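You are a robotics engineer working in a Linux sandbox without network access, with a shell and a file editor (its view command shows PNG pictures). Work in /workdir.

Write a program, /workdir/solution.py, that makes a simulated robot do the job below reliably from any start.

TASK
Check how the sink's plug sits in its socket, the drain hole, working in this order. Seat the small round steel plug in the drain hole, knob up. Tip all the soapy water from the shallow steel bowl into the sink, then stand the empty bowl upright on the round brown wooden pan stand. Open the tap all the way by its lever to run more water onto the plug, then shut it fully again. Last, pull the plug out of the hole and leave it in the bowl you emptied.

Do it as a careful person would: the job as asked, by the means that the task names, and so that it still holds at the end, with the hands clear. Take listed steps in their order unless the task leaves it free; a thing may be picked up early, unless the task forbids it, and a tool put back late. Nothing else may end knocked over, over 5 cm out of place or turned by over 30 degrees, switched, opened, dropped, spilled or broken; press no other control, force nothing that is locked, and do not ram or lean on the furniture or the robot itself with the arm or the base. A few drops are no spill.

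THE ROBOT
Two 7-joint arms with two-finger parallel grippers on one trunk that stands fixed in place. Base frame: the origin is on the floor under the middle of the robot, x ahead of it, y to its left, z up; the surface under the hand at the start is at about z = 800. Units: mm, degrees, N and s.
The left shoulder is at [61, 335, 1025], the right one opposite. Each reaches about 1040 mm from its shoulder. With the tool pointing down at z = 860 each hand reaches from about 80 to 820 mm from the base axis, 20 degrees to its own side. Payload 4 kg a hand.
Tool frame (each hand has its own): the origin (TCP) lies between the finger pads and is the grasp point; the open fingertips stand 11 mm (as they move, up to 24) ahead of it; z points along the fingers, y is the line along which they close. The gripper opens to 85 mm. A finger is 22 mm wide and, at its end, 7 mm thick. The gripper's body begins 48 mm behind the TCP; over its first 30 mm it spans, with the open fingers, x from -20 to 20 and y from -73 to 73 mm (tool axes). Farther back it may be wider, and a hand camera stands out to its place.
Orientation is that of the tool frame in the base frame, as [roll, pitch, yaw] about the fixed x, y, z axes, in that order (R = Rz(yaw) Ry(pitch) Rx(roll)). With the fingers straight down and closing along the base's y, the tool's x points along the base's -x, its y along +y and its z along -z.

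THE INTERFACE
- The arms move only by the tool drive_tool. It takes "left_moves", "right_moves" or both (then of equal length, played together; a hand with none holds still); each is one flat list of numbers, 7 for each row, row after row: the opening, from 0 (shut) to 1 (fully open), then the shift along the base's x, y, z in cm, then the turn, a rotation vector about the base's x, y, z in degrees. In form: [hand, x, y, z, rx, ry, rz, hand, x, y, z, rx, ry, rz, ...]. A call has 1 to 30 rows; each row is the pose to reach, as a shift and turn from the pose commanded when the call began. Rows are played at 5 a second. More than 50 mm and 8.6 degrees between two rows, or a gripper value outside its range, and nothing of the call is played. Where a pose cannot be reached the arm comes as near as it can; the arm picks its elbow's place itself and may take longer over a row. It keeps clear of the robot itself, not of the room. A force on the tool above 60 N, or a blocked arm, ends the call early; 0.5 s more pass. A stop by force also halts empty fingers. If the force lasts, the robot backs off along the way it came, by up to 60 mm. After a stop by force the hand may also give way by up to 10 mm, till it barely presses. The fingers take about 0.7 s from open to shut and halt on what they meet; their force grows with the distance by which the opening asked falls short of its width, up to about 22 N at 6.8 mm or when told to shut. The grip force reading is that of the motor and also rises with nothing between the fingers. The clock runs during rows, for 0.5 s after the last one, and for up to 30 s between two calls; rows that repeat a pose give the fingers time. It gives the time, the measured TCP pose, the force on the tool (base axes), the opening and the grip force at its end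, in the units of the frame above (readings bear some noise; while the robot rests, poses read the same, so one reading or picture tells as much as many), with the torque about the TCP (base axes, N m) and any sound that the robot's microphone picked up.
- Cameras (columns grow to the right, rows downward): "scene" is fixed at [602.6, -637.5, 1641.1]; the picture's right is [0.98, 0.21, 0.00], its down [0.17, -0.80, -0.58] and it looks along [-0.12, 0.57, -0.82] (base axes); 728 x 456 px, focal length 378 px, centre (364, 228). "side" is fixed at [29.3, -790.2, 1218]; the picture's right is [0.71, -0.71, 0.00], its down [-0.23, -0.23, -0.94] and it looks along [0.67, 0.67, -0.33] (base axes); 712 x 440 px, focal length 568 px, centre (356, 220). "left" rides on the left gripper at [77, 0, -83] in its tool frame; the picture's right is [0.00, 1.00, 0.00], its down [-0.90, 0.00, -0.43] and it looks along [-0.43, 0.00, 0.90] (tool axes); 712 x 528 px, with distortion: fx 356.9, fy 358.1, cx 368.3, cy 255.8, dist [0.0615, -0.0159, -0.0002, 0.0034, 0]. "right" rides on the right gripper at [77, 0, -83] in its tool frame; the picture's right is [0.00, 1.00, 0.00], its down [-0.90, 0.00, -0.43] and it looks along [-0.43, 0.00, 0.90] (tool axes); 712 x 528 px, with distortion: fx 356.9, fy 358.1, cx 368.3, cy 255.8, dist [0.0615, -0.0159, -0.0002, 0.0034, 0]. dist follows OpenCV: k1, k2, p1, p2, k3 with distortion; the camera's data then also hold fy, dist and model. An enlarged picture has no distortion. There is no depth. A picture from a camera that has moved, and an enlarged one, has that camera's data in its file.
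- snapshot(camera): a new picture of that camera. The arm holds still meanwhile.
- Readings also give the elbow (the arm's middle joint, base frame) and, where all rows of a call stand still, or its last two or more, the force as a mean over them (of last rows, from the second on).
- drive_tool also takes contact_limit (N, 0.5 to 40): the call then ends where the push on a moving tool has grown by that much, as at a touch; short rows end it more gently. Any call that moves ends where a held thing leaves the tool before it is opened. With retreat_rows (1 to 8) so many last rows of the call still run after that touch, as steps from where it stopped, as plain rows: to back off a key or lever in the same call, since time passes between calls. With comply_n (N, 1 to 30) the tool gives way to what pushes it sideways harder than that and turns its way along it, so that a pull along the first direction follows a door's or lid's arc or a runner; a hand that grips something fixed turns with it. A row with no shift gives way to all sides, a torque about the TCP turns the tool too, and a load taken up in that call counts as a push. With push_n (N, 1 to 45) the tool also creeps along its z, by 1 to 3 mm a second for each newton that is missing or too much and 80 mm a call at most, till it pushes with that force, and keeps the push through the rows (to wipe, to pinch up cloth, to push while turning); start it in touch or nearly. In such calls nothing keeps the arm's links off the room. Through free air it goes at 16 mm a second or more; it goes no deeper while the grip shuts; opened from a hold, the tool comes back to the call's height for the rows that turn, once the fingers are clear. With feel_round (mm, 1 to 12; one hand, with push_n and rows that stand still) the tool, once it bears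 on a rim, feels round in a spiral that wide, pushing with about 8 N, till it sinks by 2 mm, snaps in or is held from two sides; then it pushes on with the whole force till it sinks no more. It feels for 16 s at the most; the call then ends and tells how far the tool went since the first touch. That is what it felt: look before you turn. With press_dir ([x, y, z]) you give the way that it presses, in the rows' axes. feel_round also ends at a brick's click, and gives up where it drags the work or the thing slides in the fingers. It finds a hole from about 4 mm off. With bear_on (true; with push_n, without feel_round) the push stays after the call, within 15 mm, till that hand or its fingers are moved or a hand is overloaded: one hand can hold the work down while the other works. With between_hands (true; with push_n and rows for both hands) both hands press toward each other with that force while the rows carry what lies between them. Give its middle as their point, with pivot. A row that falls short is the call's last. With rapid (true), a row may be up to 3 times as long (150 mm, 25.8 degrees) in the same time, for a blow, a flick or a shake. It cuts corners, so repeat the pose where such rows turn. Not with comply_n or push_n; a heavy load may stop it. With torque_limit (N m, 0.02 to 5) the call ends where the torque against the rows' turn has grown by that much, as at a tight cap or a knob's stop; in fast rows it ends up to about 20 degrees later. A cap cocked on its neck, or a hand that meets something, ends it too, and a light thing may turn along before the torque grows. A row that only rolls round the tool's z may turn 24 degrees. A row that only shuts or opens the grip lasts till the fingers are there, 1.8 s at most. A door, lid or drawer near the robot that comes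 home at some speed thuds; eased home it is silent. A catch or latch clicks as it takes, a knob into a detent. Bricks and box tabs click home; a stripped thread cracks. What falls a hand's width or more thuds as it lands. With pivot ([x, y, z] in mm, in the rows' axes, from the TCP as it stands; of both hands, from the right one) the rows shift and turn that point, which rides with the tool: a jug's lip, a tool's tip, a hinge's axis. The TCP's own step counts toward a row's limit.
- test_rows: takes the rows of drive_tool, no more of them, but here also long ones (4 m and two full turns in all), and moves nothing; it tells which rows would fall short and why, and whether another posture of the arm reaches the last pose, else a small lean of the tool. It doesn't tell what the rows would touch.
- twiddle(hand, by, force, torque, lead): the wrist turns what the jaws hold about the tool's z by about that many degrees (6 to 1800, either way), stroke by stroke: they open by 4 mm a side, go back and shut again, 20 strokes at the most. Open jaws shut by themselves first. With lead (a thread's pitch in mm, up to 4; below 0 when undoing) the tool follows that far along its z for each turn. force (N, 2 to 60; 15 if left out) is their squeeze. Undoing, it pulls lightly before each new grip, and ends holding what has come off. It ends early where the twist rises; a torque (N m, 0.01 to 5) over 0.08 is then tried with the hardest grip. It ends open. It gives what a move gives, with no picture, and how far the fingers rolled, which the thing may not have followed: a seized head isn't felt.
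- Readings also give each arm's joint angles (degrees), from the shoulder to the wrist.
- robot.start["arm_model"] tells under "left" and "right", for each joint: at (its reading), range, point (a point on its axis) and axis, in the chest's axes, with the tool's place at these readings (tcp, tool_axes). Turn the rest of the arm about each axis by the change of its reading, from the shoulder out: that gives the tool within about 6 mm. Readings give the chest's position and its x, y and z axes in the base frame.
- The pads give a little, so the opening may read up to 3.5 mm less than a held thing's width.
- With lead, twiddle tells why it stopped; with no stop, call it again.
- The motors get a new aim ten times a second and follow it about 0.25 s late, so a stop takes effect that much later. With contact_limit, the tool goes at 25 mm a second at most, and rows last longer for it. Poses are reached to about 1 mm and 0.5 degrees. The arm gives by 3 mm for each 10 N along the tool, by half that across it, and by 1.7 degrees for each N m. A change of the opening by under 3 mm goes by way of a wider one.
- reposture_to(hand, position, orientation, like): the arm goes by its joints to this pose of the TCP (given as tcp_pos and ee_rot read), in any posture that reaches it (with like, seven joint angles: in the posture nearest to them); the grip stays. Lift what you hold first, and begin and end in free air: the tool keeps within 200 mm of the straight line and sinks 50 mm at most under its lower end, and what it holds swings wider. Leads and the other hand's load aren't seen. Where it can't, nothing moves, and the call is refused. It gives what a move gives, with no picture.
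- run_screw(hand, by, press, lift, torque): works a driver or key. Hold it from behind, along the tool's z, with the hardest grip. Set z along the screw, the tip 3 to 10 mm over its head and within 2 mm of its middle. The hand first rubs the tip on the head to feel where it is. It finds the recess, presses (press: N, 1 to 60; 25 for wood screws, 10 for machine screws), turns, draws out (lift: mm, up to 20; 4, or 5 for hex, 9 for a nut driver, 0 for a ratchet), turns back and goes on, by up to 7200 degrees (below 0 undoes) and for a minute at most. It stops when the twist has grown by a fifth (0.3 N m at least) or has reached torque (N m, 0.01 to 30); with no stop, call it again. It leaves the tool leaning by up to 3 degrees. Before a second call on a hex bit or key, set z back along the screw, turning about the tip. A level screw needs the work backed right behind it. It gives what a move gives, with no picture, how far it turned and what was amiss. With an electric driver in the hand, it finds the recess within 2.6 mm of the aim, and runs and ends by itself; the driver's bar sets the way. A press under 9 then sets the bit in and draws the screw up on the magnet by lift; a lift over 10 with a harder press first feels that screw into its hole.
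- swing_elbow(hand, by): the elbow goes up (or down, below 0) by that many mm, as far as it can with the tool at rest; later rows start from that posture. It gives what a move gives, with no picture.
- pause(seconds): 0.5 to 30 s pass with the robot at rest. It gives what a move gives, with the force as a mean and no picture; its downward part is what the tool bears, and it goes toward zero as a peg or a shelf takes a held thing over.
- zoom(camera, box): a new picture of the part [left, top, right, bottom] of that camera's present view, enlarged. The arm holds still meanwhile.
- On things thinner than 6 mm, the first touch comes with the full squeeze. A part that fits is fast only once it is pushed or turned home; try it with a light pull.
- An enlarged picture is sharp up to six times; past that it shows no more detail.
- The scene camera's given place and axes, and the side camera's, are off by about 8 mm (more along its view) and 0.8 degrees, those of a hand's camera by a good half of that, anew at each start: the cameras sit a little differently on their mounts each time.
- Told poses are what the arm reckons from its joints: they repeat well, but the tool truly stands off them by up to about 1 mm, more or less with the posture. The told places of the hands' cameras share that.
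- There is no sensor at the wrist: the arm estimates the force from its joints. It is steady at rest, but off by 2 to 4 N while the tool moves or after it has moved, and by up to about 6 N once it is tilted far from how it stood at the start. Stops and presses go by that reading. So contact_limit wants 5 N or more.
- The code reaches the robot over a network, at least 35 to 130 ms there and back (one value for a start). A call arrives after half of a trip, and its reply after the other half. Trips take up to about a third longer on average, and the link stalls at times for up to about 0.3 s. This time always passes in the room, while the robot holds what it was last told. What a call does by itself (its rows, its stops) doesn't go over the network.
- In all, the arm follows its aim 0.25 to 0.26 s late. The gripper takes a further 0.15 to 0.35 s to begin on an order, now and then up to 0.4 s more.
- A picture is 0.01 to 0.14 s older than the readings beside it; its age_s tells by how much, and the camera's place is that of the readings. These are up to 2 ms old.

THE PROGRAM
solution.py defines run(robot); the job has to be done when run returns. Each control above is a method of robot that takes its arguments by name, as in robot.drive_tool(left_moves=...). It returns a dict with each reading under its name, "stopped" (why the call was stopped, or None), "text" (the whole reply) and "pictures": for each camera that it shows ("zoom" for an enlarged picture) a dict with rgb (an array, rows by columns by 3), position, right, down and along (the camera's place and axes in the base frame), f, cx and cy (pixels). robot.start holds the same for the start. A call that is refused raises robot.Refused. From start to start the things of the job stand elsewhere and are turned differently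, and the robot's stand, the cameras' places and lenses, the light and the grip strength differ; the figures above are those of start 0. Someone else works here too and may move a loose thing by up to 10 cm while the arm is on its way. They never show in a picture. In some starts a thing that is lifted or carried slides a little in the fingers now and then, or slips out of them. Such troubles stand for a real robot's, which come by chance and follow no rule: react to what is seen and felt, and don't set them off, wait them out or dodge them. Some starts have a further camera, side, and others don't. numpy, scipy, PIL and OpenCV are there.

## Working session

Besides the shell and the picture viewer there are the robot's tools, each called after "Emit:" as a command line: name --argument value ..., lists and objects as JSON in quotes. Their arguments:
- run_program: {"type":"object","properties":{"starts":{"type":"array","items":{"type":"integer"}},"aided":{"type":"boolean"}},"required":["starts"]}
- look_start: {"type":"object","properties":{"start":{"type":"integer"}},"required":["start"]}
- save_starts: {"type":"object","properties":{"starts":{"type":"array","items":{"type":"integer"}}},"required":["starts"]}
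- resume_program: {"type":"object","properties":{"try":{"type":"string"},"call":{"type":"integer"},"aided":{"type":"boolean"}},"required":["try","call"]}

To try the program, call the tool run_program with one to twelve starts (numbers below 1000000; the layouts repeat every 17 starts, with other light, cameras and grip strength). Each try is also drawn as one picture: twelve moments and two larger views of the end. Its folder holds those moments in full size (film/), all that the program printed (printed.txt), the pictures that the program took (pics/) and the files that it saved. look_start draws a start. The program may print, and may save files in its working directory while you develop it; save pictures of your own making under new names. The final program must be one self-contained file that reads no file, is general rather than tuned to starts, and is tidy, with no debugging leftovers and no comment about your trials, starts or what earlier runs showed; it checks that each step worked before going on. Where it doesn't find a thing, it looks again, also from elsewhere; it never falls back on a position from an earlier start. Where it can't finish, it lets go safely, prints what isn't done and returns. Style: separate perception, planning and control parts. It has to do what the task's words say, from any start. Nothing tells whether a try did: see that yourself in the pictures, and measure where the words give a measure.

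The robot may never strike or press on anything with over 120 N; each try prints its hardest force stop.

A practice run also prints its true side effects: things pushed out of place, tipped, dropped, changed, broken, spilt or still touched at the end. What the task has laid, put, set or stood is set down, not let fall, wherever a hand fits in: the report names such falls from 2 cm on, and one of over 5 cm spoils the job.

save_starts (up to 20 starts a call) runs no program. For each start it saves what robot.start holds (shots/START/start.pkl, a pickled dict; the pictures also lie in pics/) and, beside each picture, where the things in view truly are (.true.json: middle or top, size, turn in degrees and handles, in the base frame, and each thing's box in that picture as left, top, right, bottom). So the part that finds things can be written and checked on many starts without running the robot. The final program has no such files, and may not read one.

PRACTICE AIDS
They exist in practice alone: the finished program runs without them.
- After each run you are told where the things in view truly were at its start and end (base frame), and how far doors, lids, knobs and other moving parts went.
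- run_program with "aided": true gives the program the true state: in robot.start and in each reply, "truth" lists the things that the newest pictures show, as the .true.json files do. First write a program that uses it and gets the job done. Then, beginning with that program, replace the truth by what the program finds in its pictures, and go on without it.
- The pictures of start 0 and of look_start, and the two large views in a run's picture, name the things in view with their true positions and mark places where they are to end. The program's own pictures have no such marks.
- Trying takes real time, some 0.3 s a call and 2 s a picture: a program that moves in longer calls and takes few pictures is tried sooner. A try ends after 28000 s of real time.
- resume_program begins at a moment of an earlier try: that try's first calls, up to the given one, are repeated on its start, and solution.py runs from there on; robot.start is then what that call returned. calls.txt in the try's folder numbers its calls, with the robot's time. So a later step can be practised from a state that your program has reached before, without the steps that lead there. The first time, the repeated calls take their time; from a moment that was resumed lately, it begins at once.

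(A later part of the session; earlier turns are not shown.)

```bash
cd /workdir && cat src/4_job.py
```

```text
# ======================================================================================
# The job
# ======================================================================================

ATTEMPTS = 5
SEATED = 2.0                            # how far the plug may be from the drain's middle
ON_STAND = 14.0                         # how far the bowl may be from its place on the stand
FULL_SAG, EMPTY_SAG = 6.0, 4.0          # how far the bowl hangs down from the fingers, in degrees
WATER_WEIGHT = 2.0                      # N; the least that the tipped bowl must have lost
TOUCH, LEVER_STOP = 8.0, 15.0           # N at which a guarded move ends


@dataclass(frozen=True)
class Hold:
    """How far the fingers open for a thing, and between which widths they close on it."""
    name: str
    opening: float
    least: float
    most: float


KNOB = Hold("plug", 44.0, 14.0, 26.0)
RIM = Hold("bowl", 36.0, 2.0, 14.0)
ROD = Hold("lever", 40.0, 7.0, 17.0)


class Hands:
    """Moves that are rehearsed first and checked afterwards, and the care for what is held."""

    def __init__(self, robot):
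        link = Link(robot)
        self.arms = {hand: Arm(link, hand) for hand in HANDS}
        self.room = Room(sink_pose([620.0, 0.0, COUNTER_Z - SINK_DEPTH, 0.0]))
        self.planner = Planner(self.arms, self.room)
        self.active = None              # the arm that is away from its rest pose
        self.held, self.trail = None, []

    def arm_for(self, place):
        return self.arms["left" if self.room.sink.to_local(place)[1] > 0.0 else "right"]

    def move(self, arm, waypoints, speed=180.0, turn_rate=38.0, ignore=()):
        if not np.isfinite(self.planner.rate(arm, waypoints, ignore)):
            raise Trouble("the way ahead is not clear")
        if self.held:
            self.trail.append(arm.pose)
        stopped = arm.glide(waypoints, speed, turn_rate)
        self.check_hold(arm)
        if stopped or length(arm.pose.p - waypoints[-1].p) > 10.0:
            raise Trouble(f"the {arm.hand} arm fell short ({stopped})")

    def move_by_best(self, arm, options, way_of, legs, ignore=(), **pace):
        """Choose among ways, and go the first legs of it. Returns the option."""
        option = self.planner.choose(arm, options, way_of, ignore)
        for pose in way_of(option)[:legs]:
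            self.move(arm, [pose], ignore=ignore, **pace)
        return option

    def swing(self, arm, options, way_of, ignore=()):
        """Choose among ways, and swing the empty hand to where it begins. Returns the option."""
        option, joints = self.planner.choose_with_posture(arm, options, way_of, ignore)
        stopped = arm.swing(way_of(option)[0], joints)
        if stopped:
            raise Trouble(f"the {arm.hand} arm fell short ({stopped})")
        return option

    def set_out(self, arm, options, way_of, ignore=()):
        """Swing an arm out to work; the other one rests meanwhile."""
        if self.active not in (None, arm):
            self.rest(self.active)
        self.active = arm
        return self.swing(arm, options, way_of, ignore)

    def rest_pose(self, arm):
        """High beside the basin, the camera looking down on that side of the counter."""
        return camera_over(self.room.sink.to_world([-70.0, arm.side * 290.0, SINK_DEPTH]), 440.0, -arm.side * 5.0)

    def rest(self, arm):
        """Go to the rest pose, first backing out of wherever the hand is if need be."""
        goal = self.rest_pose(arm)
        if length(arm.pose.p - goal.p) > 5.0 or length(turn_between(arm.pose.R, goal.R)) > 2.0:
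            for _ in range(4):
                try:
                    self.swing(arm, [goal], lambda pose: [pose])
                    break
                except Trouble:
                    self.back_off(arm)
            else:
                raise Trouble(f"the {arm.hand} arm cannot get clear")
        if self.active is arm:
            self.active = None

    def back_off(self, arm, distance=70.0):
        pose = arm.pose
        back, aside = -pose.R[:, 2], np.array([0.0, arm.side, 0.0])
        ways = [UP, back, (UP + aside) / 1.4, (back + aside) / 1.4, aside, np.array([-1.0, 0.0, 0.0])]
        self.move_by_best(arm, range(len(ways)), lambda k: [pose.shifted(ways[k] * distance)], 1,
                          ignore=("bowl",), speed=100.0)

    def take(self, arm, grip, hold):
        """Creep to a grip pose and close the fingers on a thing."""
        if arm.press([grip], TOUCH + 2.0) and length(arm.pose.p - grip.p) > 4.0:
            raise Trouble(f"the fingers met something on their way to the {hold.name}")
        arm.grip(0.0)
        if not hold.least < arm.width < hold.most:
            arm.grip(hold.opening)
            raise Trouble(f"the fingers missed the {hold.name}")
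        self.held, self.trail = hold, []

    def check_hold(self, arm):
        if self.held and arm.width < self.held.least:
            name = self.held.name
            self.release(arm)
            raise Trouble(f"the {name} slipped out of the fingers")

    def release(self, arm):
        hold, self.held = self.held, None
        arm.grip(hold.opening)

    def set_down(self, arm, grip):
        """Lower what is held until it bears, and let go. It may have slid down in the fingers."""
        touched_at = np.inf
        for _ in range(4):
            touched = arm.press([grip.raised(-18.0)], TOUCH)
            self.check_hold(arm)
            height = arm.pose.p[2] - grip.p[2]
            if not touched:
                raise Trouble(f"there is nothing under the {self.held.name}")
            if height < 4.0 or height > touched_at - 2.0:
                break
            touched_at = height
        self.release(arm)

    def clear_away(self):
        """Take what is held back to where it came from, let go, and rest the arm."""
        arm = self.active
        if arm is None:
            return
        if self.held in (KNOB, RIM) and self.trail:
            home, *trail = self.trail
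            for pose in trail[::-1]:
                if arm.glide([pose], 80.0, 20.0):
                    break
            arm.press([Pose(arm.pose.p, home.R).raised(-300.0)], TOUCH)
        if self.held:
            self.release(arm)
        self.back_off(arm)
        self.rest(arm)


class Job:
    """The steps. Each looks at how things stand, acts, and raises Trouble unless it worked."""

    def __init__(self, robot):
        self.hands = Hands(robot)
        self.arms, self.room = self.hands.arms, self.hands.room
        self.sink_views = [(hand, View(robot.start["pictures"][hand], NO_SHIFT, arm.pose, arm.width))
                           for hand, arm in self.arms.items()]
        self.bowl = self.stand = None
        self.bowl_is_empty = self.tap_was_open = False
        self.lever_angle = 0.0

    @property
    def sink(self):
        return self.room.sink

    # ---- looking around ----

    def survey(self):
        """Find the sink, and by it how the hands' cameras sit."""
        self.place_sink_roughly()
        for arm in self.arms.values():
            self.hands.rest(arm)
            self.sink_views.append((arm.hand, arm.look()))
        if not self.place_sink_roughly():
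            raise Trouble("the sink is nowhere to be seen")
        finger_views = []
        for arm in self.arms.values():
            headings = headings_near(-arm.side * (45.0 + 2.0 * len(self.sink_views) % 12), 15.0)
            self.hands.set_out(arm, headings, lambda heading: [camera_over(self.sink.p, 440.0, heading, lean=45.0)])
            finger_views.append((arm.hand, arm.look()))
            self.hands.rest(arm)
        self.sink_views += finger_views
        result = survey_sink(self.sink_views, finger_views, self.sink.p)
        if result is None:
            raise Trouble("the pictures of the sink do not agree")
        self.room.sink, mounts = result
        for hand, arm in self.arms.items():
            arm.mount = mounts[hand]

    def place_sink_roughly(self):
        drain = rough_sink([view for _, view in self.sink_views[-4:]])
        if drain is not None:
            self.room.sink = sink_pose([*drain, 0.0])
        return drain is not None

    def counter_views(self, first_side):
        """Views of the counter: from the rest poses, then from further places."""
        sides = [self.hands.arm_for(self.sink.to_world([0.0, s, 0.0])) for s in (first_side, -first_side)]
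        for arm in sides:
            self.hands.rest(arm)
            view = arm.look()
            self.note_bottle(view)
            yield view
        for arm in sides:
            for x in (-200.0, 60.0):
                spot = self.sink.to_world([x, arm.side * 340.0, SINK_DEPTH])
                try:
                    self.hands.set_out(arm, headings_near(0.0, 90.0, 30.0),
                                       lambda heading: [camera_over(spot, 400.0, heading)])
                except Trouble:
                    continue
                yield arm.look()
            self.hands.rest(arm)

    def note_bottle(self, view):
        bottle = bottle_on_counter(view, self.sink)
        if bottle is not None:
            self.room.put("bottle", bottle, BOTTLE_R, BOTTLE_H)

    def search_counter(self, name, find, first_side):
        for view in self.counter_views(first_side):
            place = find(view)
            if place is not None:
                return place
        raise Trouble(f"the {name} is nowhere to be seen")

    def note_bowl(self, bowl):
        self.bowl = bowl
        self.room.put("bowl", bowl, BOWL_R, BOWL_H)

    def drain_headings(self, arm):
        return headings_near(bearing(self.sink.p - arm.model.shoulder) - 5.0 * arm.side, 30.0, 10.0)

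    def look_into_basin(self, arm):
        self.hands.set_out(arm, self.drain_headings(arm), lambda heading: plug_way(self.sink.p, heading, 1.0))
        return arm.look()

    # ---- the plug ----

    def find_plug(self):
        def on_counter(view):
            return plug_on_counter(view, self.sink)

        for count, view in enumerate(self.counter_views(1.0), 1):
            plug = on_counter(view)
            if plug is None and count == 2:
                plug = plug_in_basin(self.look_into_basin(self.arms["left"]), self.sink)
            if plug is not None:
                return plug
        raise Trouble("the plug is nowhere to be seen")

    def spot_plug(self, view, expected):
        """The plug near where it was seen last."""
        if not in_basin(self.sink, expected):
            return plug_on_counter(view, self.sink)
        plug = plug_on_drain(view, self.sink) if flat_distance(expected, self.sink.p) < 20.0 else None
        return plug_in_basin(view, self.sink) if plug is None else plug

    def take_plug(self, arm, plug, onward):
        """Go to the plug, following it if it is moved, and lift it by its knob.

        onward gives, from the way down, the poses that are to follow. Returns the way down.
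        """
        for _ in range(4):
            facing = bearing(plug - arm.model.shoulder) - 5.0 * arm.side
            options = [(heading, slant) for heading in headings_near(facing, 165.0) for slant in (1.0, 0.0)]
            arm.opening = KNOB.opening
            option = self.hands.set_out(arm, options, lambda o: plug_way(plug, *o) + onward(plug_way(plug, *o)))
            way = plug_way(plug, *option)
            self.hands.move(arm, [way[1]])
            seen = self.spot_plug(arm.look(), plug)
            if seen is not None and flat_distance(seen, plug) < 12.0:
                return self.lift_plug(arm, seen, option)
            self.hands.move(arm, [way[0]])
            plug = self.spot_plug(arm.look(), plug)
            if plug is None:
                break
        raise Trouble("the plug is no longer where it was")

    def lift_plug(self, arm, plug, option):
        way = plug_way(plug, *option)
        self.hands.move(arm, [way[2]], speed=90.0)
        self.hands.take(arm, way[3], KNOB)
        self.hands.move(arm, [way[3].raised(CARRY_HEIGHT)], speed=50.0)
        return way

    def seat_plug(self):
        plug = self.find_plug()
        arm, drain = self.hands.arm_for(plug), self.sink.p
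        headings, first = self.drain_headings(arm), 1 if in_basin(self.sink, plug) else 0
        self.take_plug(arm, plug, lambda way: [way[2], *plug_way(drain, headings[0], 1.0)[first:]])
        heading = self.hands.move_by_best(arm, headings, lambda h: plug_way(drain, h, 1.0)[first:], 2 - first, speed=140.0)
        for _ in range(4):
            far, near, above, grip = plug_way(drain, heading, 1.0)
            self.hands.move(arm, [above], speed=90.0)
            self.hands.set_down(arm, grip)
            self.hands.move(arm, [above, near], speed=90.0)
            view = arm.look()
            plug, drain = plug_on_drain(view, self.sink), drain_middle(view, self.sink)
            if plug is None:
                raise Trouble("the plug is not on the drain")
            if flat_distance(plug, drain) < SEATED:
                self.hands.move(arm, [far])
                return self.hands.rest(arm)
            self.lift_plug(arm, plug, (heading, 1.0))
        raise Trouble("the plug does not come to sit in the middle of the drain")

    def stow_plug(self):
        arm = self.hands.arm_for(self.bowl)
        self.find_bowl()
        floor = self.bowl + UP * BOWL_FLOOR
        plug = self.spot_plug(self.look_into_basin(arm), self.sink.p)
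        if plug is None:
            self.hands.rest(arm)
            if self.plug_lies_in_bowl(arm):
                return self.hands.rest(arm)
            plug = self.find_plug()
        headings = headings_near(-10.0 * arm.side, 60.0)
        way = self.take_plug(arm, plug, lambda down: [down[1], down[0], down[0].raised(70.0)])
        for pose in (way[1], way[0], way[0].raised(70.0)):
            self.hands.move(arm, [pose], speed=140.0)
        heading = self.hands.move_by_best(arm, headings, lambda h: [knob_grip(floor, h).raised(rise) for rise in (140.0, 0.0)],
                                          1, ignore=("bowl",), speed=150.0)
        bowl = bowl_at(arm.look(), places_around(self.bowl, 130.0, 5.0))
        if bowl is not None:
            self.note_bowl(bowl)
        grip = knob_grip(self.bowl + UP * BOWL_FLOOR, heading)
        self.hands.move(arm, [grip.raised(85.0), grip.raised(22.0)], speed=90.0, ignore=("bowl",))
        self.hands.set_down(arm, grip)
        self.hands.move(arm, [grip.raised(140.0)], speed=120.0, ignore=("bowl",))
        if not self.plug_lies_in_bowl(arm):
            raise Trouble("the plug is not in the bowl")
        self.hands.rest(arm)

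    def plug_lies_in_bowl(self, arm):
        floor = self.bowl + UP * BOWL_FLOOR
        if flat_distance(arm.pose.p, floor) > 30.0:
            self.hands.set_out(arm, headings_near(-10.0 * arm.side, 60.0), lambda h: [knob_grip(floor, h).raised(140.0)])
        return plug_in_bowl(arm.look(), self.bowl) is not None

    # ---- the bowl ----

    def bowl_places(self):
        """Where the bowl may stand: on the counter, or on the stand."""
        places = counter_places(self.sink, 5.0)
        if self.stand is not None:
            places[np.linalg.norm((places - self.stand)[:, :2], axis=1) < STAND_R, 2] += STAND_H
        return places

    def find_bowl(self):
        self.note_bowl(self.search_counter("bowl", lambda view: bowl_at(view, self.bowl_places()), -1.0))

    def find_stand(self):
        """Look for the stand; once the bowl has been set on it, it may be hidden."""
        if self.stand is None or flat_distance(self.stand, self.bowl) > BOWL_R + STAND_R:
            self.stand = self.search_counter("stand", lambda view: stand_on_counter(view, self.sink), -1.0)

    def pour_headings(self, arm):
        return [-arm.side * heading for heading in (105.0, 120.0, 90.0)]

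    def take_bowl(self, arm):
        """Go to the bowl, following it if it is moved, and lift it by its wall."""
        sag = EMPTY_SAG if self.bowl_is_empty else FULL_SAG

        def whole_way(heading):
            grip = bowl_grip(self.bowl, heading, arm.side)
            onward = [] if self.bowl_is_empty else pour_way(self.sink, arm.side, self.pour_headings(arm)[0], sag)
            return [grip.raised(190.0), grip, grip.raised(CARRY_HEIGHT), *onward]

        arm.opening = RIM.opening
        for _ in range(4):
            first = -arm.side * (20.0 if self.bowl_is_empty else 75.0)
            heading = self.hands.set_out(arm, headings_near(first, 90.0), whole_way, ignore=("bowl",))
            planned, high = self.bowl, arm.pose
            self.hands.move(arm, [bowl_grip(planned, heading, arm.side).raised(90.0)])
            seen = bowl_at(arm.look(), self.bowl_places())
            if seen is not None and flat_distance(seen, planned) < 15.0:
                self.note_bowl(seen)
                grip = bowl_grip(seen, heading, arm.side)
                self.hands.move(arm, [grip.raised(48.0)], speed=90.0, ignore=("bowl",))
                self.hands.take(arm, grip, RIM)
                self.room.remove("bowl")
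                return self.hands.move(arm, [bowl_grip(seen, heading, arm.side, sag).raised(CARRY_HEIGHT)], 22.0, 5.0)
            self.hands.move(arm, [high], ignore=("bowl",))
            seen = bowl_at(arm.look(), self.bowl_places())
            if seen is None:
                break
            self.note_bowl(seen)
        raise Trouble("the bowl is no longer where it was")

    def pour(self, arm):
        """Tip the held bowl out over the basin; it must come back lighter."""
        heading = self.hands.move_by_best(arm, self.pour_headings(arm), lambda h: pour_way(self.sink, arm.side, h, FULL_SAG),
                                          1, speed=100.0, turn_rate=20.0)
        way = pour_way(self.sink, arm.side, heading, FULL_SAG)
        full = arm.weigh()
        for _ in range(2):
            self.hands.move(arm, way[1:4], turn_rate=14.0)
            self.hands.move(arm, way[4:], turn_rate=18.0)
            arm.weigh(2.5)
            self.hands.move(arm, way[-2::-1])
            if full - arm.weigh() > WATER_WEIGHT:
                break
        self.bowl_is_empty = True

    def stand_bowl(self, arm):
        place = bowl_place(self.sink, self.stand)

        def way_of(heading):
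            grip = bowl_grip(place, heading, arm.side, EMPTY_SAG)
            return [grip.raised(40.0), grip.raised(30.0), grip]

        self.hands.move(arm, [arm.pose.raised(max(way_of(0.0)[0].p[2] - arm.pose.p[2], 1.0))], speed=90.0)
        heading = self.hands.move_by_best(arm, headings_near(-20.0 * arm.side, 90.0), way_of, 1, speed=140.0)
        self.hands.set_down(arm, way_of(heading)[-1])
        self.note_bowl(place)
        self.hands.move(arm, [arm.pose.raised(150.0)], speed=100.0, ignore=("bowl",))

    def empty_bowl(self):
        self.find_bowl()
        self.find_stand()
        arm = self.hands.arm_for(self.bowl)
        for _ in range(3):
            self.take_bowl(arm)
            if not self.bowl_is_empty:
                self.pour(arm)
            self.stand_bowl(arm)
            if self.bowl_stands_well(arm):
                return self.hands.rest(arm)
        raise Trouble("the bowl does not come to stand on the middle of the stand")

    def bowl_stands_well(self, arm):
        view = arm.look()
        bowl = bowl_at(view, self.bowl_places())
        if bowl is None:
            raise Trouble("the bowl does not stand where it was set")
        self.note_bowl(bowl)
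        self.hands.rest(arm)
        for view in (view, arm.look()):
            stand = stand_beside_bowl(view, self.sink, bowl)
            if stand is not None and flat_distance(stand, self.stand) > ON_STAND:
                self.stand = stand
                break
        return flat_distance(bowl, bowl_place(self.sink, self.stand)) < ON_STAND

    # ---- the tap ----

    def run_tap(self):
        arm, watcher = self.arms["right"], self.arms["left"]

        def way_of(heading):
            grip = lever_grip(self.sink, heading, self.lever_angle)
            return ([grip.shifted(-grip.R[:, 2] * back) for back in (130.0, 35.0, 0.0)]
                    + [lever_grip(self.sink, heading, angle) for angle in (20.0, 45.0, 20.0, 0.0)])

        arm.opening = ROD.opening
        heading = self.hands.set_out(arm, [35.0, 40.0, 30.0, 25.0, 20.0], way_of)
        _, near, grip, *_ = way_of(heading)
        self.hands.move(arm, [near], speed=110.0)
        self.hands.take(arm, grip, ROD)
        try:
            if not self.tap_was_open:
                self.tap_was_open = self.turn_lever(arm, heading, LEVER_TRAVEL)
            running = stream_fit(watcher.look(), self.sink)
        finally:
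            is_shut = self.hands.held is ROD and self.turn_lever(arm, heading, 0.0)
        self.hands.release(arm)
        self.hands.move(arm, [arm.pose.shifted(-arm.pose.R[:, 2] * 130.0)], speed=90.0)
        self.hands.rest(arm)
        if not self.tap_was_open:
            raise Trouble("the lever did not go all the way")
        if not is_shut or stream_fit(watcher.look(), self.sink) > max(0.7 * running, 0.4):
            raise Trouble("the tap is not shut")

    def turn_lever(self, arm, heading, goal):
        """Turn the held lever against its stop at this end. True if the stop was felt there."""
        sign = 1.0 if goal > 0.0 else -1.0
        shut = lever_grip(self.sink, heading, 0.0)

        def hand_angle():
            return -float((self.sink.R.T @ turn_between(shut.R, arm.pose.R))[1])

        def arc(end):
            return [lever_grip(self.sink, heading, angle) for angle in np.linspace(hand_angle(), end, 6)[1:]]

        try:
            self.hands.move(arm, arc(goal - 2.0 * sign), turn_rate=28.0)
            for _ in range(3):
                touched = arm.press(arc(goal + 12.0 * sign), LEVER_STOP)
                self.hands.check_hold(arm)
                if sign * (hand_angle() - goal) > 1.0:
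                    return touched
            return False
        finally:
            self.lever_angle = float(np.clip(hand_angle() - 3.0 * sign, 0.0, LEVER_TRAVEL))


def run(robot):
    job = Job(robot)
    steps = [("find the sink", job.survey),
             ("seat the plug in the drain", job.seat_plug),
             ("tip the bowl out and stand it on the pan stand", job.empty_bowl),
             ("open the tap fully and shut it again", job.run_tap),
             ("pull the plug and leave it in the bowl", job.stow_plug)]
    failures = 0
    while steps and failures < ATTEMPTS:
        name, step = steps[0]
        try:
            step()
        except Trouble as trouble:
            failures += 1
            print(f"Trouble in the step '{name}': {trouble}")
            try:
                job.hands.clear_away()
            except Trouble as further:
                print(f"While getting clear: {further}")
        else:
            steps, failures = steps[1:], 0
    print("Not done: " + "; ".join(name for name, _ in steps) if steps else "The job is done.")
```

```bash
cd /workdir && cat dev/hook.py dev/mk.sh dev/lg.py dev/common.py; ls runs
```

```text
# ---- practice hook ----
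import pickle, builtins, inspect, time, traceback
_OUT=open('out.txt','w'); _LOG=[]; _T={}; _S={'link':None}
np.set_printoptions(precision=1,suppress=True,linewidth=200)
def _p(*a): builtins.print(f"[{_S['link'].readings['clock'] if _S['link'] else 0:.0f}]",*a,file=_OUT,flush=True)
def print(*a): _p('!!',*a); builtins.print(*a)
_call=Link.call
def _who():
    return next((f.function for f in inspect.stack(0)[2:] if isinstance(f.frame.f_locals.get('self'),Job)),'')
def call(self,tool,**kw):
    _S['link']=self; o=_call(self,tool,**kw)
    for th in o.get('truth',[]): _T[th['name']]=th
    if tool=='snapshot': _LOG.append((_who(),o['pictures'],{k:v for k,v in self.readings.items() if k not in('pictures','arm_model','truth')},dict(_T)))
    elif o.get('stopped'):
        h='left' if 'left_moves' in kw or kw.get('hand')=='left' else 'right'
        _p('stop' if 'contact_limit' in kw else '!! STOP',_who(),o['stopped'][:130] if 'contact_limit' not in kw else '',o[h+'_tcp_pos'],o[h+'_wrist_force'],o[h+'_grip_width'])
    if 'leant' in o.get('text','') or 'short' in o.get('text',''): _p('!! TEXT',_who(),[l for l in o['text'].split('\n') if 'leant' in l or 'short' in l])
    return o
Link.call=call
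def _wrap(name,key=None):
    f=globals()[name]
    def g(*a,**k):
        r=f(*a,**k); t=_T.get(key); e=''
        if t and isinstance(r,np.ndarray):
            c=np.array(t['centre'][:2]+[t['foot_top_z'][0]]) if 'foot_top_z' in t and 'top' not in t else np.array(t['top']); e=f'err {r-c}'
        if name=='survey_sink' and r: e=[r[0].p,round(bearing(r[0].R[:,0]),2)]+[np.r_[m.p,turn_between(np.eye(3),m.R)] for m in r[1].values()]; _S['cal']=r; _p(name,*e); return r
        _p(name,r,e); return r
    globals()[name]=g
for n,k in (('survey_sink',None),('plug_on_counter','plug'),('plug_in_basin','plug'),('plug_in_bowl','plug'),('plug_on_drain','plug'),('drain_middle','kitchen sink plug hole'),('bowl_at','steel bowl of soapy water'),('stand_on_counter','wooden pan stand'),('stand_beside_bowl','wooden pan stand'),('bottle_on_counter','washing-up liquid'),('stream_fit',None)): _wrap(n,k)
def _m(cls,name):
    f=getattr(cls,name)
    def g(self,*a,**k):
        t=time.process_time(); r=f(self,*a,**k); _p(name,_who(),r if name!='choose_with_posture' or not isinstance(r[0],Pose) else r[1],f'cpu {time.process_time()-t:.1f}' if cls is Planner else ''); return r
    setattr(cls,name,g)
_m(Planner,'choose'); _m(Planner,'choose_with_posture'); _m(Arm,'weigh'); _m(Job,'turn_lever')
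_run=run
def run(robot):
    for th in robot.start.get('truth',[]): _T[th['name']]=th
    _LOG.append(('start',robot.start['pictures'],{k:v for k,v in robot.start.items() if k!='pictures'},dict(_T)))
    try: _run(robot)
    except Exception: _p('!! CRASH',traceback.format_exc()); raise
    finally:
        pickle.dump([(t,{c:{k:v for k,v in p.items() if k!='rgb'}|{'png':cv2.imencode('.png',p['rgb'])[1]} for c,p in P.items()},o,T) for t,P,o,T in _LOG],open('log.pkl','wb'))
        if 'cal' in _S: pickle.dump((np.r_[_S['cal'][0].p,bearing(_S['cal'][0].R[:,0])],{h:np.r_[m.p,turn_between(np.eye(3),m.R)] for h,m in _S['cal'][1].items()}),open('cal.pkl','wb'))
cd /workdir; cat src/0_head.py src/1_see.py src/2_plan.py src/3_control.py src/4_job.py > dev/lib.py
if [ "$1" = dev ]; then cat dev/lib.py dev/hook.py > solution.py; fi
if [ "$1" = final ]; then cp dev/lib.py solution.py; fi
import sys,pickle,numpy as np,cv2,glob
sys.path.insert(0,'/workdir')
from common import *
def log(run,start):
    L=pk(f'/workdir/runs/{run:03d}_start{start}/log.pkl')
    for t,P,o,T in L:
        for p in P.values():
            if 'png' in p and 'rgb' not in p: p['rgb']=cv2.imdecode(p['png'],1)
    return L
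from lib import *
np.set_printoptions(precision=1,suppress=True,linewidth=200)
def P_(o,h): return Pose(np.array(o[h+'_tcp_pos']),Rotation.from_euler('xyz',o[h+'_ee_rot'],degrees=True).as_matrix())
def V(e,cam=None,mount=None):
    t,P,o,T=e; cam=cam or list(P)[0]
    v=View(P[cam],mount or NO_SHIFT,P_(o,cam),o[cam+'_grip_width']) if cam in('left','right') else View(P[cam])
    v.rgb=P[cam]['rgb']; v.cam=cam; v.tag=t; v.T=T; v.o=o; return v
def draw(v,outs=(),mask=True,gain=1.0):
    im=np.clip(v.rgb*gain,0,255).astype(np.uint8).copy()
    if mask:
        cs,_=cv2.findContours(1-v.clear,cv2.RETR_LIST,cv2.CHAIN_APPROX_SIMPLE); cv2.drawContours(im,cs,-1,(0,0,255),1)
    for o in outs:
        for u in v.pixels(o.points): cv2.circle(im,(int(u[0]*16),int(u[1]*16)),16,(255,0,0),-1,cv2.LINE_AA,4)
    return im
RUNS=[(8,k) for k in (1,2,3,5,6,7,8,9)]+[(7,1),(7,4)]
import pickle, json, glob, os, numpy as np, cv2
def load(n):
    s=pickle.load(open(f'/workdir/shots/{n}/start.pkl','rb'))
    t={}
    for f in glob.glob(f'/workdir/shots/{n}/pics/*.true.json'):
        for th in json.load(open(f))['things']:
            t.setdefault(th['name'],th)
    return s,t
def sheet(ims,cols,path,scale=1.0,labels=None):
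    ims=[cv2.resize(i,None,fx=scale,fy=scale,interpolation=cv2.INTER_AREA if scale<1 else cv2.INTER_CUBIC) for i in ims]
    h=max(i.shape[0] for i in ims); w=max(i.shape[1] for i in ims)
    rows=(len(ims)+cols-1)//cols
    out=np.zeros((rows*h,cols*w,3),np.uint8)
    for k,i in enumerate(ims):
        if i.ndim==2: i=np.dstack([i]*3)
        i=np.ascontiguousarray(i)
        if labels: cv2.putText(i,str(labels[k]),(4,16),0,0.55,(255,255,0),2)
        out[k//cols*h:k//cols*h+i.shape[0],k%cols*w:k%cols*w+i.shape[1]]=i
    cv2.imwrite(path,out[:,:,::-1])
def pk(path): return pickle.load(open(path,'rb'))
002_start10
003_start10
004_start10
005_start10
006_start10
007_start1
007_start4
008_start1
008_start2
008_start3
008_start5
008_start6
008_start7
008_start8
008_start9
009_start2
010_start2
011_start6
```

```bash
cd /workdir && sh dev/mk.sh dev && python -c "import solution" && echo ok
```

```text
ok
```

Emit:
run_program --starts '[1,2]' --aided true

```text
start 1: the program crashed; ended at 0 s after 0 calls; force stops 0; side effects: none; picture: runs/012_start1/film.png
truly, at the start (base frame, mm): plug middle [295.0, 402.0, 813.0], turned -4.0 degrees; kitchen sink plug hole top [573.0, 0.0, 630.0], turned -90.0 degrees; steel bowl of soapy water middle [331.0, -368.0, 829.0], turned 125.0 degrees; sink bowl middle [544.0, 0.0, 642.0], turned -90.0 degrees; wooden pan stand middle [684.0, -406.0, 807.0], turned 11.0 degrees; tap lever middle [778.0, -60.0, 872.0], turned to 0.0 degrees (shut 0.0, open 40.0); tap spout middle [700.0, 0.0, 1072.0], turned to 0.0 degrees (shut 0.0, open 60.0)
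truly, at the end (base frame, mm): plug middle [295.0, 402.0, 813.0], turned -4.0 degrees; kitchen sink plug hole top [573.0, 0.0, 630.0], turned -90.0 degrees; steel bowl of soapy water middle [331.0, -368.0, 829.0], turned 125.0 degrees; sink bowl middle [544.0, 0.0, 642.0], turned -90.0 degrees; wooden pan stand middle [684.0, -406.0, 807.0], turned 11.0 degrees; tap lever middle [778.0, -60.0, 872.0], turned to 0.0 degrees (shut 0.0, open 40.0); tap spout middle [700.0, 0.0, 1072.0], turned to 0.0 degrees (shut 0.0, open 60.0)
truly, parts that move: tap lever turns from 0 (shut) to 40 (open) degrees: 0 at the start, 0 to 0 on the way, 0 at the end; tap spout turns from 0 (shut) to 60 (open) degrees: 0 at the start, 0 to 0 on the way, 0 at the end
Traceback (most recent call last):
  File "solution.py", line 1436, in run
    try: _run(robot)
         ~~~~^^^^^^^
  File "solution.py", line 1384, in run
    step()
    ~~~~^^
  File "solution.py", line 1047, in survey
    self.hands.rest(arm)
    ~~~~~~~~~~~~~~~^^^^^
  File "solution.py", line 958, in rest
    self.swing(arm, [goal], lambda pose: [pose])
    ~~~~~~~~~~^^^^^^^^^^^^^^^^^^^^^^^^^^^^^^^^^^
  File "solution.py", line 935, in swing
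    option, joints = self.planner.choose_with_posture(arm, options, way_of, ignore)
                     ~~~~~~~~~~~~~~~~~~~~~~~~~~~~~~~~^^^^^^^^^^^^^^^^^^^^^^^^^^^^^^
  File "solution.py", line 1429, in g
    t=time.process_time(); r=f(self,*a,**k); _p(name,_who(),r if name!='choose_with_posture' or not isinstance(r[0],Pose) else r[1],f'cpu {time.process_time()-t:.1f}' if cls is Planner else ''); return r
                             ~^^^^^^^^^^^^^
  File "solution.py", line 739, in choose_with_posture
    choice = self._best([(0.5 * rank + abs(swivel) / 20.0, (option, swivel))
  File "solution.py", line 749, in _best
    score = rate(option) - price
            ~~~~^^^^^^^^
  File "solution.py", line 736, in rate
    postures[choice] = arm.model.posture(way[0], choice[1])
    ~~~~~~~~^^^^^^^^
  File "<string>", line 23, in __hash__
TypeError: unhashable type: 'numpy.ndarray'

start 2: the program crashed; ended at 0 s after 0 calls; force stops 0; side effects: none; picture: runs/012_start2/film.png
truly, at the start (base frame, mm): plug middle [445.0, 420.0, 813.0], turned -86.0 degrees; kitchen sink plug hole top [623.0, 0.0, 630.0], turned -90.0 degrees; steel bowl of soapy water middle [528.0, -359.0, 829.0], turned -102.0 degrees; sink bowl middle [594.0, 0.0, 642.0], turned -90.0 degrees; wooden pan stand middle [825.0, -363.0, 807.0], turned -169.0 degrees; tap lever middle [828.0, -60.0, 872.0], turned to 0.0 degrees (shut 0.0, open 40.0); tap spout middle [750.0, 0.0, 1072.0], turned to 0.0 degrees (shut 0.0, open 60.0)
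truly, at the end (base frame, mm): plug middle [445.0, 420.0, 813.0], turned -86.0 degrees; kitchen sink plug hole top [623.0, 0.0, 630.0], turned -90.0 degrees; steel bowl of soapy water middle [528.0, -359.0, 829.0], turned -102.0 degrees; sink bowl middle [594.0, 0.0, 642.0], turned -90.0 degrees; wooden pan stand middle [825.0, -363.0, 807.0], turned -169.0 degrees; tap lever middle [828.0, -60.0, 872.0], turned to 0.0 degrees (shut 0.0, open 40.0); tap spout middle [750.0, 0.0, 1072.0], turned to 0.0 degrees (shut 0.0, open 60.0)
truly, parts that move: tap lever turns from 0 (shut) to 40 (open) degrees: 0 at the start, 0 to 0 on the way, 0 at the end; tap spout turns from 0 (shut) to 60 (open) degrees: 0 at the start, 0 to 0 on the way, 0 at the end
Traceback (most recent call last):
  File "solution.py", line 1436, in run
    try: _run(robot)
         ~~~~^^^^^^^
  File "solution.py", line 1384, in run
    step()
    ~~~~^^
  File "solution.py", line 1047, in survey
    self.hands.rest(arm)
    ~~~~~~~~~~~~~~~^^^^^
  File "solution.py", line 958, in rest
    self.swing(arm, [goal], lambda pose: [pose])
    ~~~~~~~~~~^^^^^^^^^^^^^^^^^^^^^^^^^^^^^^^^^^
  File "solution.py", line 935, in swing
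    option, joints = self.planner.choose_with_posture(arm, options, way_of, ignore)
                     ~~~~~~~~~~~~~~~~~~~~~~~~~~~~~~~~^^^^^^^^^^^^^^^^^^^^^^^^^^^^^^
  File "solution.py", line 1429, in g
    t=time.process_time(); r=f(self,*a,**k); _p(name,_who(),r if name!='choose_with_posture' or not isinstance(r[0],Pose) else r[1],f'cpu {time.process_time()-t:.1f}' if cls is Planner else ''); return r
                             ~^^^^^^^^^^^^^
  File "solution.py", line 739, in choose_with_posture
    choice = self._best([(0.5 * rank + abs(swivel) / 20.0, (option, swivel))
  File "solution.py", line 749, in _best
    score = rate(option) - price
            ~~~~^^^^^^^^
  File "solution.py", line 736, in rate
    postures[choice] = arm.model.posture(way[0], choice[1])
    ~~~~~~~~^^^^^^^^
  File "<string>", line 23, in __hash__
TypeError: unhashable type: 'numpy.ndarray'
```

```bash
cd /workdir && sed -i 's/^@dataclass(frozen=True)\nclass Pose/X/' src/0_head.py && python - <<'E'
import re
s=open('src/0_head.py').read()
s=s.replace('@dataclass(frozen=True)\nclass Pose','@dataclass(frozen=True, eq=False)\nclass Pose')
open('src/0_head.py','w').write(s)
E
cat > dev/o.sh <<'E'
# o.sh RUN [grep pattern]
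for d in /workdir/runs/$(printf %03d $1)_start*; do echo "== $d"; if [ -n "$2" ]; then grep -E "$2" $d/out.txt | cut -c1-230; else cut -c1-230 $d/out.txt; fi; done
E
sh dev/mk.sh dev
```

```text
(no output)
```

Emit:
run_program --starts '[2]' --aided true

```text
start 2: the program ran to its end; ended at 456 s after 225 calls; force stops 0; side effects: none; picture: runs/013_start2/film.png
truly, at the start (base frame, mm): plug middle [445.0, 420.0, 813.0], turned -86.0 degrees; kitchen sink plug hole top [623.0, 0.0, 630.0], turned -90.0 degrees; steel bowl of soapy water middle [528.0, -359.0, 829.0], turned -102.0 degrees; sink bowl middle [594.0, 0.0, 642.0], turned -90.0 degrees; wooden pan stand middle [825.0, -363.0, 807.0], turned -169.0 degrees; tap lever middle [828.0, -60.0, 872.0], turned to 0.0 degrees (shut 0.0, open 40.0); tap spout middle [750.0, 0.0, 1072.0], turned to 0.0 degrees (shut 0.0, open 60.0)
truly, at the end (base frame, mm): plug middle [814.0, -361.0, 830.0], turned 139.0 degrees; kitchen sink plug hole top [623.0, 0.0, 630.0], turned -90.0 degrees; steel bowl of soapy water middle [811.0, -361.0, 842.0], turned -157.0 degrees; sink bowl middle [594.0, 0.0, 642.0], turned -90.0 degrees; wooden pan stand middle [825.0, -363.0, 807.0], turned -169.0 degrees; tap lever middle [828.0, -60.0, 872.0], turned to -0.0 degrees (shut 0.0, open 40.0); tap spout middle [750.0, 0.0, 1072.0], turned to -0.0 degrees (shut 0.0, open 60.0); washing-up liquid middle [780.0, 435.0, 912.0], turned -90.0 degrees
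truly, parts that move: tap lever turns from 0 (shut) to 40 (open) degrees: 0 at the start, 0 to 40 on the way, -0 at the end; tap spout turns from 0 (shut) to 60 (open) degrees: 0 at the start, 0 to 0 on the way, -0 at the end; kitchen scale tare button slides from 0 (shut) to 2 (open) mm: -0 at the start, -0 to -0 on the way, -0 at the end; dial turns from 0 (shut) to 355 (open) degrees: 0 at the start, 0 to 0 on the way, 0 at the end; right sink cupboard door turns from 0 (shut) to 94 (open) degrees: 0 at the start, 0 to 0 on the way, 0 at the end
Trouble in the step 'seat the plug in the drain': the plug slipped out of the fingers
Trouble in the step 'pull the plug and leave it in the bowl': the plug slipped out of the fingers
Trouble in the step 'pull the plug and leave it in the bowl': the plug slipped out of the fingers
The job is done.
```

```bash
cd /workdir && sh dev/o.sh 13
```

```text
== /workdir/runs/013_start2
[0] choose_with_posture survey [ 4.3  1.9  0.  94.1 -0.3 59.   0.8] cpu 0.0
[12] choose_with_posture survey [ 4.3  1.9  0.  94.1 -0.3 59.   0.8] cpu 0.0
[23] choose_with_posture survey (np.float64(-53.0), array([  5.5,  20.5,   0. , 120.2, -81.4,  31.8, 117.6])) cpu 0.0
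[34] choose_with_posture survey [ 4.1  3.5  0.  92.4 -0.4 59.1  1. ] cpu 0.0
[44] choose_with_posture survey (np.float64(53.0), array([  5.5,  20.5,   0. , 120.2, -81.4,  31.8, 117.6])) cpu 0.0
[54] choose_with_posture survey [ 4.2  3.5  0.  92.4 -0.4 59.1  0.9] cpu 0.0
[63] survey_sink [624.4   0.6 630.5] -0.04 [-3.1  0.2  5.4 -0.   0.1 -0.1] [ 4.3  4.6 -2.7  0.1  0.2 -0.3]
[63] bottle_on_counter [761.7 400.5 800.5] err [-18.3 -34.5   0.5]
[63] plug_on_counter [444.8 419.1 800.5] err [-0.2 -0.9  0.5]
[63] choose_with_posture take_plug ((np.float64(67.32549085960103), 1.0), array([  30. ,    6.4,    0. ,  112. ,   38. ,   71.4, -113. ])) cpu 6.3
[83] plug_on_counter [444.3 419.7 800.5] err [-0.7 -0.3  0.5]
[91] choose seat_plug -25.690887113300818 cpu 0.2
[94] !! STOP seat_plug stopped in row 8 (left hand): the held thing left the tool; the commanded pose is now the measured one [463.7, 336.2, 869.3] [-1.7, 0.0, -3.4] 0.0
[95] !! Trouble in the step 'seat the plug in the drain': the plug slipped out of the fingers
[95] choose  0 cpu 0.0
[97] choose_with_posture  [ 4.1  3.   0.  92.8 -0.5 59.2  1.1] cpu 0.0
[107] bottle_on_counter [760.1 400.5 800.5] err [-19.9 -34.5   0.5]
[107] plug_on_counter None 
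[107] bottle_on_counter None 
[107] plug_on_counter None 
[107] choose_with_posture look_into_basin (np.float64(-35.69088711330082), array([  26.3,   30.3,    0. ,  117. , -118.5,    6.2,  126.2])) cpu 0.6
[119] plug_in_basin None 
[119] choose_with_posture counter_views (np.float64(0.0), array([ -3.5, -14.5,   0. , 115.4,  -1.8,  54.2,   4.2])) cpu 0.0
[129] plug_on_counter [443.7 403.  800.5] err [-1.3  0.   0.5]
[129] choose_with_posture take_plug ((np.float64(65.041649418679), 1.0), array([  32.8,    6. ,    0. ,  112.4,   37.8,   71.6, -113.4])) cpu 6.2
[148] plug_on_counter [443.7 403.4 800.5] err [-1.3  0.4  0.5]
[156] choose seat_plug -25.690887113300818 cpu 0.2
[168] stop seat_plug  [619.5, 3.3, 670.8] [-1.4, -1.0, 0.1] 20.0
[171] plug_on_drain [625.2   1.1 630.5] err [-0.8  1.1  0.5]
[171] drain_middle [622.4   0.3 630.5] err [-0.6  0.3  0.5]
[182] stop seat_plug  [617.5, 3.4, 669.1] [-2.1, -0.9, 1.0] 20.0
[186] plug_on_drain [622.    1.  630.5] err [-1.   1.   0.5]
[186] drain_middle [621.9   0.2 630.5] err [-1.1  0.2  0.5]
[188] choose_with_posture seat_plug [ 4.1  3.   0.  92.8 -0.5 59.2  1.1] cpu 0.0
[198] bottle_on_counter None 
[198] bowl_at [ 528.8 -358.7  800.5] err [0.8 0.3 0.5]
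[198] bottle_on_counter None 
[198] stand_on_counter [ 823.9 -362.9  800.5] err [-1.1  0.1  0.5]
[198] choose_with_posture take_bowl (np.float64(75.0), array([-25.6,   9.3,   0. , 107.2, -34.2,  66. , 117.7])) cpu 0.9
[211] bowl_at [ 528.1 -359.4  800.5] err [ 0.1 -0.4  0.5]
[221] choose pour 90.0 cpu 0.1
[229] weigh pour 4.4 
[245] weigh pour 1.3 
[252] weigh pour -0.4 
[253] choose stand_bowl 20.0 cpu 0.0
[262] stop stand_bowl  [782.1, -289.3, 857.3] [-0.9, 0.0, 1.3] 6.0
[266] bowl_at [ 810.6 -359.   813.5] err [0.6 2.  0.5]
[266] choose_with_posture bowl_stands_well [ 4.4  3.   0.  92.9 -0.3 59.2  0.8] cpu 0.0
[271] stand_beside_bowl None 
[271] stand_beside_bowl None 
[271] choose_with_posture run_tap (35.0, array([-13.2,  36.5, -30. ,  91.8, -49.4,  11.9,  74.4])) cpu 0.1
[289] stop turn_lever  [768.2, -67.5, 917.2] [0.9, -0.9, 4.0] 11.5
[289] turn_lever run_tap True 
[289] stream_fit 0.5939063898416048 
[295] stop turn_lever  [825.9, -66.3, 942.0] [-5.4, -1.3, 1.9] 11.3
[295] turn_lever run_tap True 
[300] choose_with_posture run_tap [ 4.4  3.   0.  92.9 -0.3 59.2  0.8] cpu 0.0
[306] stream_fit -0.1086875549368548 
[306] bottle_on_counter None 
[306] bowl_at [ 808.3 -359.6  813.5] err [-1.7  1.4  0.5]
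[306] choose_with_posture look_into_basin (np.float64(35.436881063854926), array([  26.7,   30.4,    0. ,  116.9, -120. ,    5.9,  127.2])) cpu 0.6
[317] plug_on_drain [621.4   1.8 630.5] err [-1.6  1.8  0.5]
[317] choose_with_posture take_plug ((np.float64(35.65975383742163), 1.0), array([  48.5,   32.4,   30. ,  118.1, -101.8,   20.7,  103.8])) cpu 4.1
[326] plug_on_drain [623.2   0.5 630.5] err [0.2 0.5 0.5]
[336] !! Trouble in the step 'pull the plug and leave it in the bowl': the plug slipped out of the fingers
[336] choose  0 cpu 0.0
[338] choose  1 cpu 0.0
[340] choose_with_posture  [ 4.4  3.   0.  92.9 -0.3 59.2  0.8] cpu 0.0
[349] bottle_on_counter None 
[349] bowl_at [ 808.7 -359.5  813.5] err [-1.3  1.5  0.5]
[349] choose_with_posture look_into_basin (np.float64(35.436881063854926), array([  26.7,   30.4,    0. ,  116.9, -120. ,    5.9,  127.2])) cpu 0.7
[360] plug_on_drain None 
[360] plug_in_basin [582.6 -20.3 630.5] err [-3.4 -0.3  0.5]
[360] choose_with_posture take_plug ((np.float64(35.731694771203735), 1.0), array([  48.9,   28.6,   30. ,  126.2, -113.3,   21. ,  117.5])) cpu 4.5
[370] plug_in_basin [583.6 -20.1 630.5] err [-2.4 -0.1  0.5]
[379] !! Trouble in the step 'pull the plug and leave it in the bowl': the plug slipped out of the fingers
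[379] choose  0 cpu 0.0
[381] choose_with_posture  [-48.4   8.  -60.   91.5  10.4  59.7  -8.2] cpu 0.0
[391] bottle_on_counter None 
[391] bowl_at [ 808.4 -359.6  813.5] err [-1.6  1.4  0.5]
[391] choose_with_posture look_into_basin (np.float64(35.436881063854926), array([  26.7,   30.4,    0. ,  116.9, -120. ,    5.9,  127.2])) cpu 0.7
[403] plug_on_drain None 
[403] plug_in_basin [573.2 -18.5 630.5] err [-2.8  1.5  0.5]
[403] choose_with_posture take_plug ((np.float64(36.329774894721936), 1.0), array([  26.9,   26.1,    0. ,  126.6, -146.4,   10. ,  154.4])) cpu 4.3
[413] plug_in_basin [574.  -21.2 630.5] err [-2.  -1.2  0.5]
[427] choose stow_plug -5.0 cpu 0.0
[432] bowl_at [ 811.2 -361.   813.5] err [ 1.2 -0.   0.5]
[438] stop stow_plug  [805.1, -360.6, 862.8] [0.1, 0.1, 3.0] 20.0
[439] stop stow_plug  [805.4, -360.4, 863.0] [-0.3, -0.7, 2.8] 20.0
[443] plug_in_bowl [ 816.1 -362.4  817.5] err [ 2.1 -1.4  0.5]
[443] choose_with_posture stow_plug [-48.4   8.  -60.   91.5  10.4  59.7  -8.2] cpu 0.1
[456] !! The job is done.
```

View /workdir/runs/013_start2/film.png

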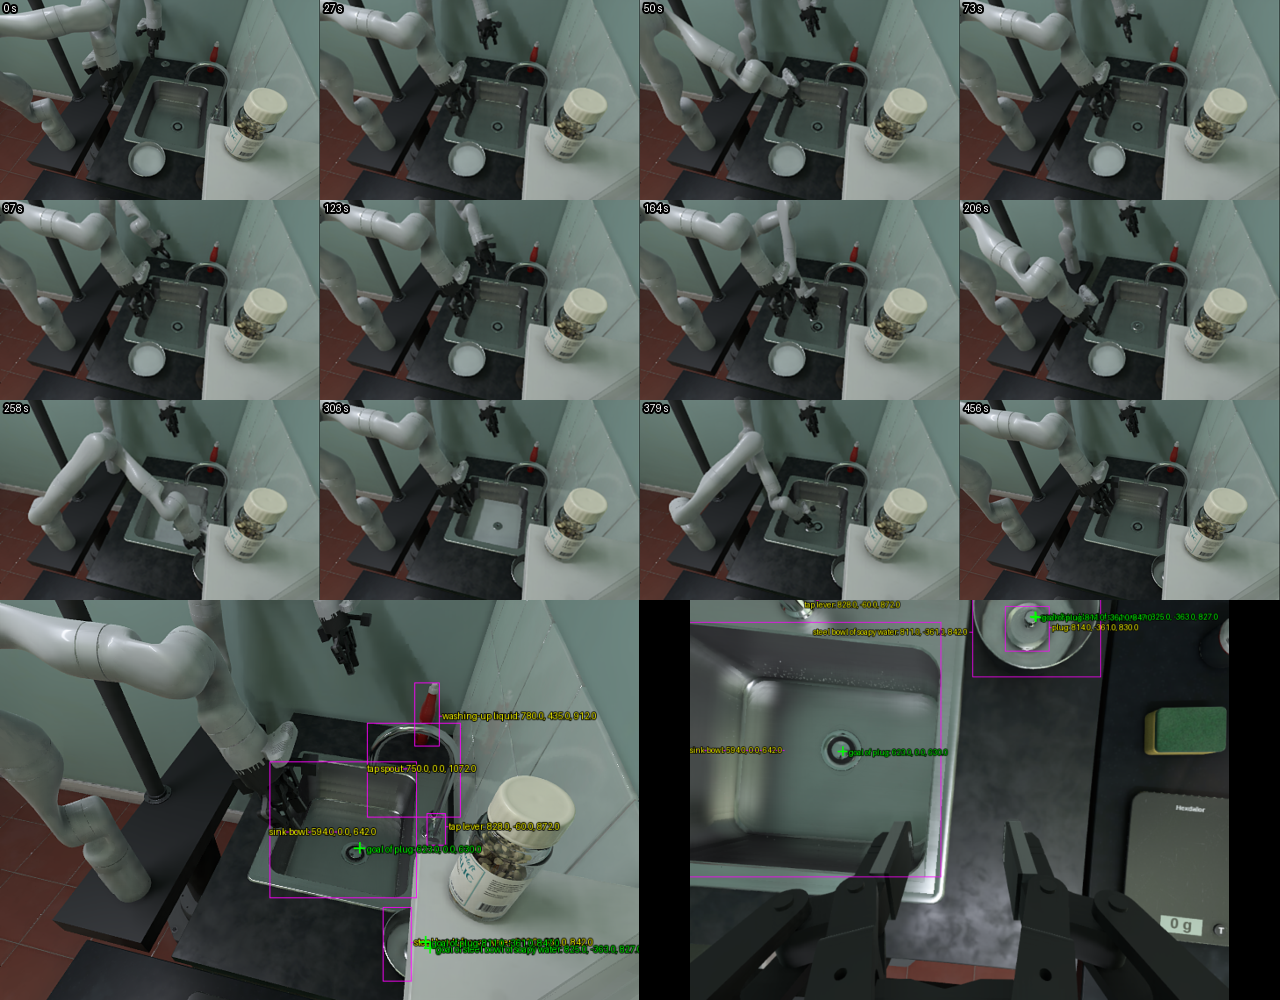

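```bash
cd /workdir && ls runs/013_start2 && awk 'length>0' runs/013_start2/calls.txt | cut -c1-200 | sed -n '40,56p;160,200p'
```

```text
cal.pkl
calls.txt
film
film.png
log.pkl
out.txt
pics
printed.txt
solution.py
40 79.0 s reposture_to
41 80.9 s reposture_to
42 83.1 s drive_tool
43 83.1 s snapshot
44 85.7 s drive_tool
45 87.8 s drive_tool
46 89.7 s drive_tool
47 91.4 s drive_tool
48 93.8 s drive_tool
49 95.1 s drive_tool
50 97.1 s drive_tool
51 99.0 s reposture_to
52 100.9 s reposture_to
53 102.8 s reposture_to
54 104.7 s reposture_to
55 106.6 s reposture_to
56 106.7 s snapshot
160 328.4 s drive_tool
161 330.4 s drive_tool
162 331.7 s drive_tool
163 333.5 s drive_tool
164 334.8 s drive_tool
165 336.2 s drive_tool
166 338.1 s drive_tool
167 340.2 s drive_tool
168 342.2 s reposture_to
169 344.3 s reposture_to
170 346.4 s reposture_to
171 348.6 s reposture_to
172 348.6 s snapshot
173 352.0 s reposture_to
174 354.0 s reposture_to
175 356.0 s reposture_to
176 358.1 s reposture_to
177 359.9 s reposture_to
178 359.9 s snapshot
179 366.3 s reposture_to
180 367.7 s reposture_to
181 369.9 s drive_tool
182 370.0 s snapshot
183 372.3 s drive_tool
184 374.4 s drive_tool
185 375.8 s drive_tool
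186 377.5 s drive_tool
187 378.9 s drive_tool
188 380.9 s drive_tool
189 383.1 s reposture_to
190 385.2 s reposture_to
191 387.3 s reposture_to
192 389.4 s reposture_to
193 391.4 s reposture_to
194 391.5 s snapshot
195 395.0 s reposture_to
196 397.1 s reposture_to
197 399.1 s reposture_to
198 401.2 s reposture_to
199 403.2 s reposture_to
200 403.2 s snapshot
```

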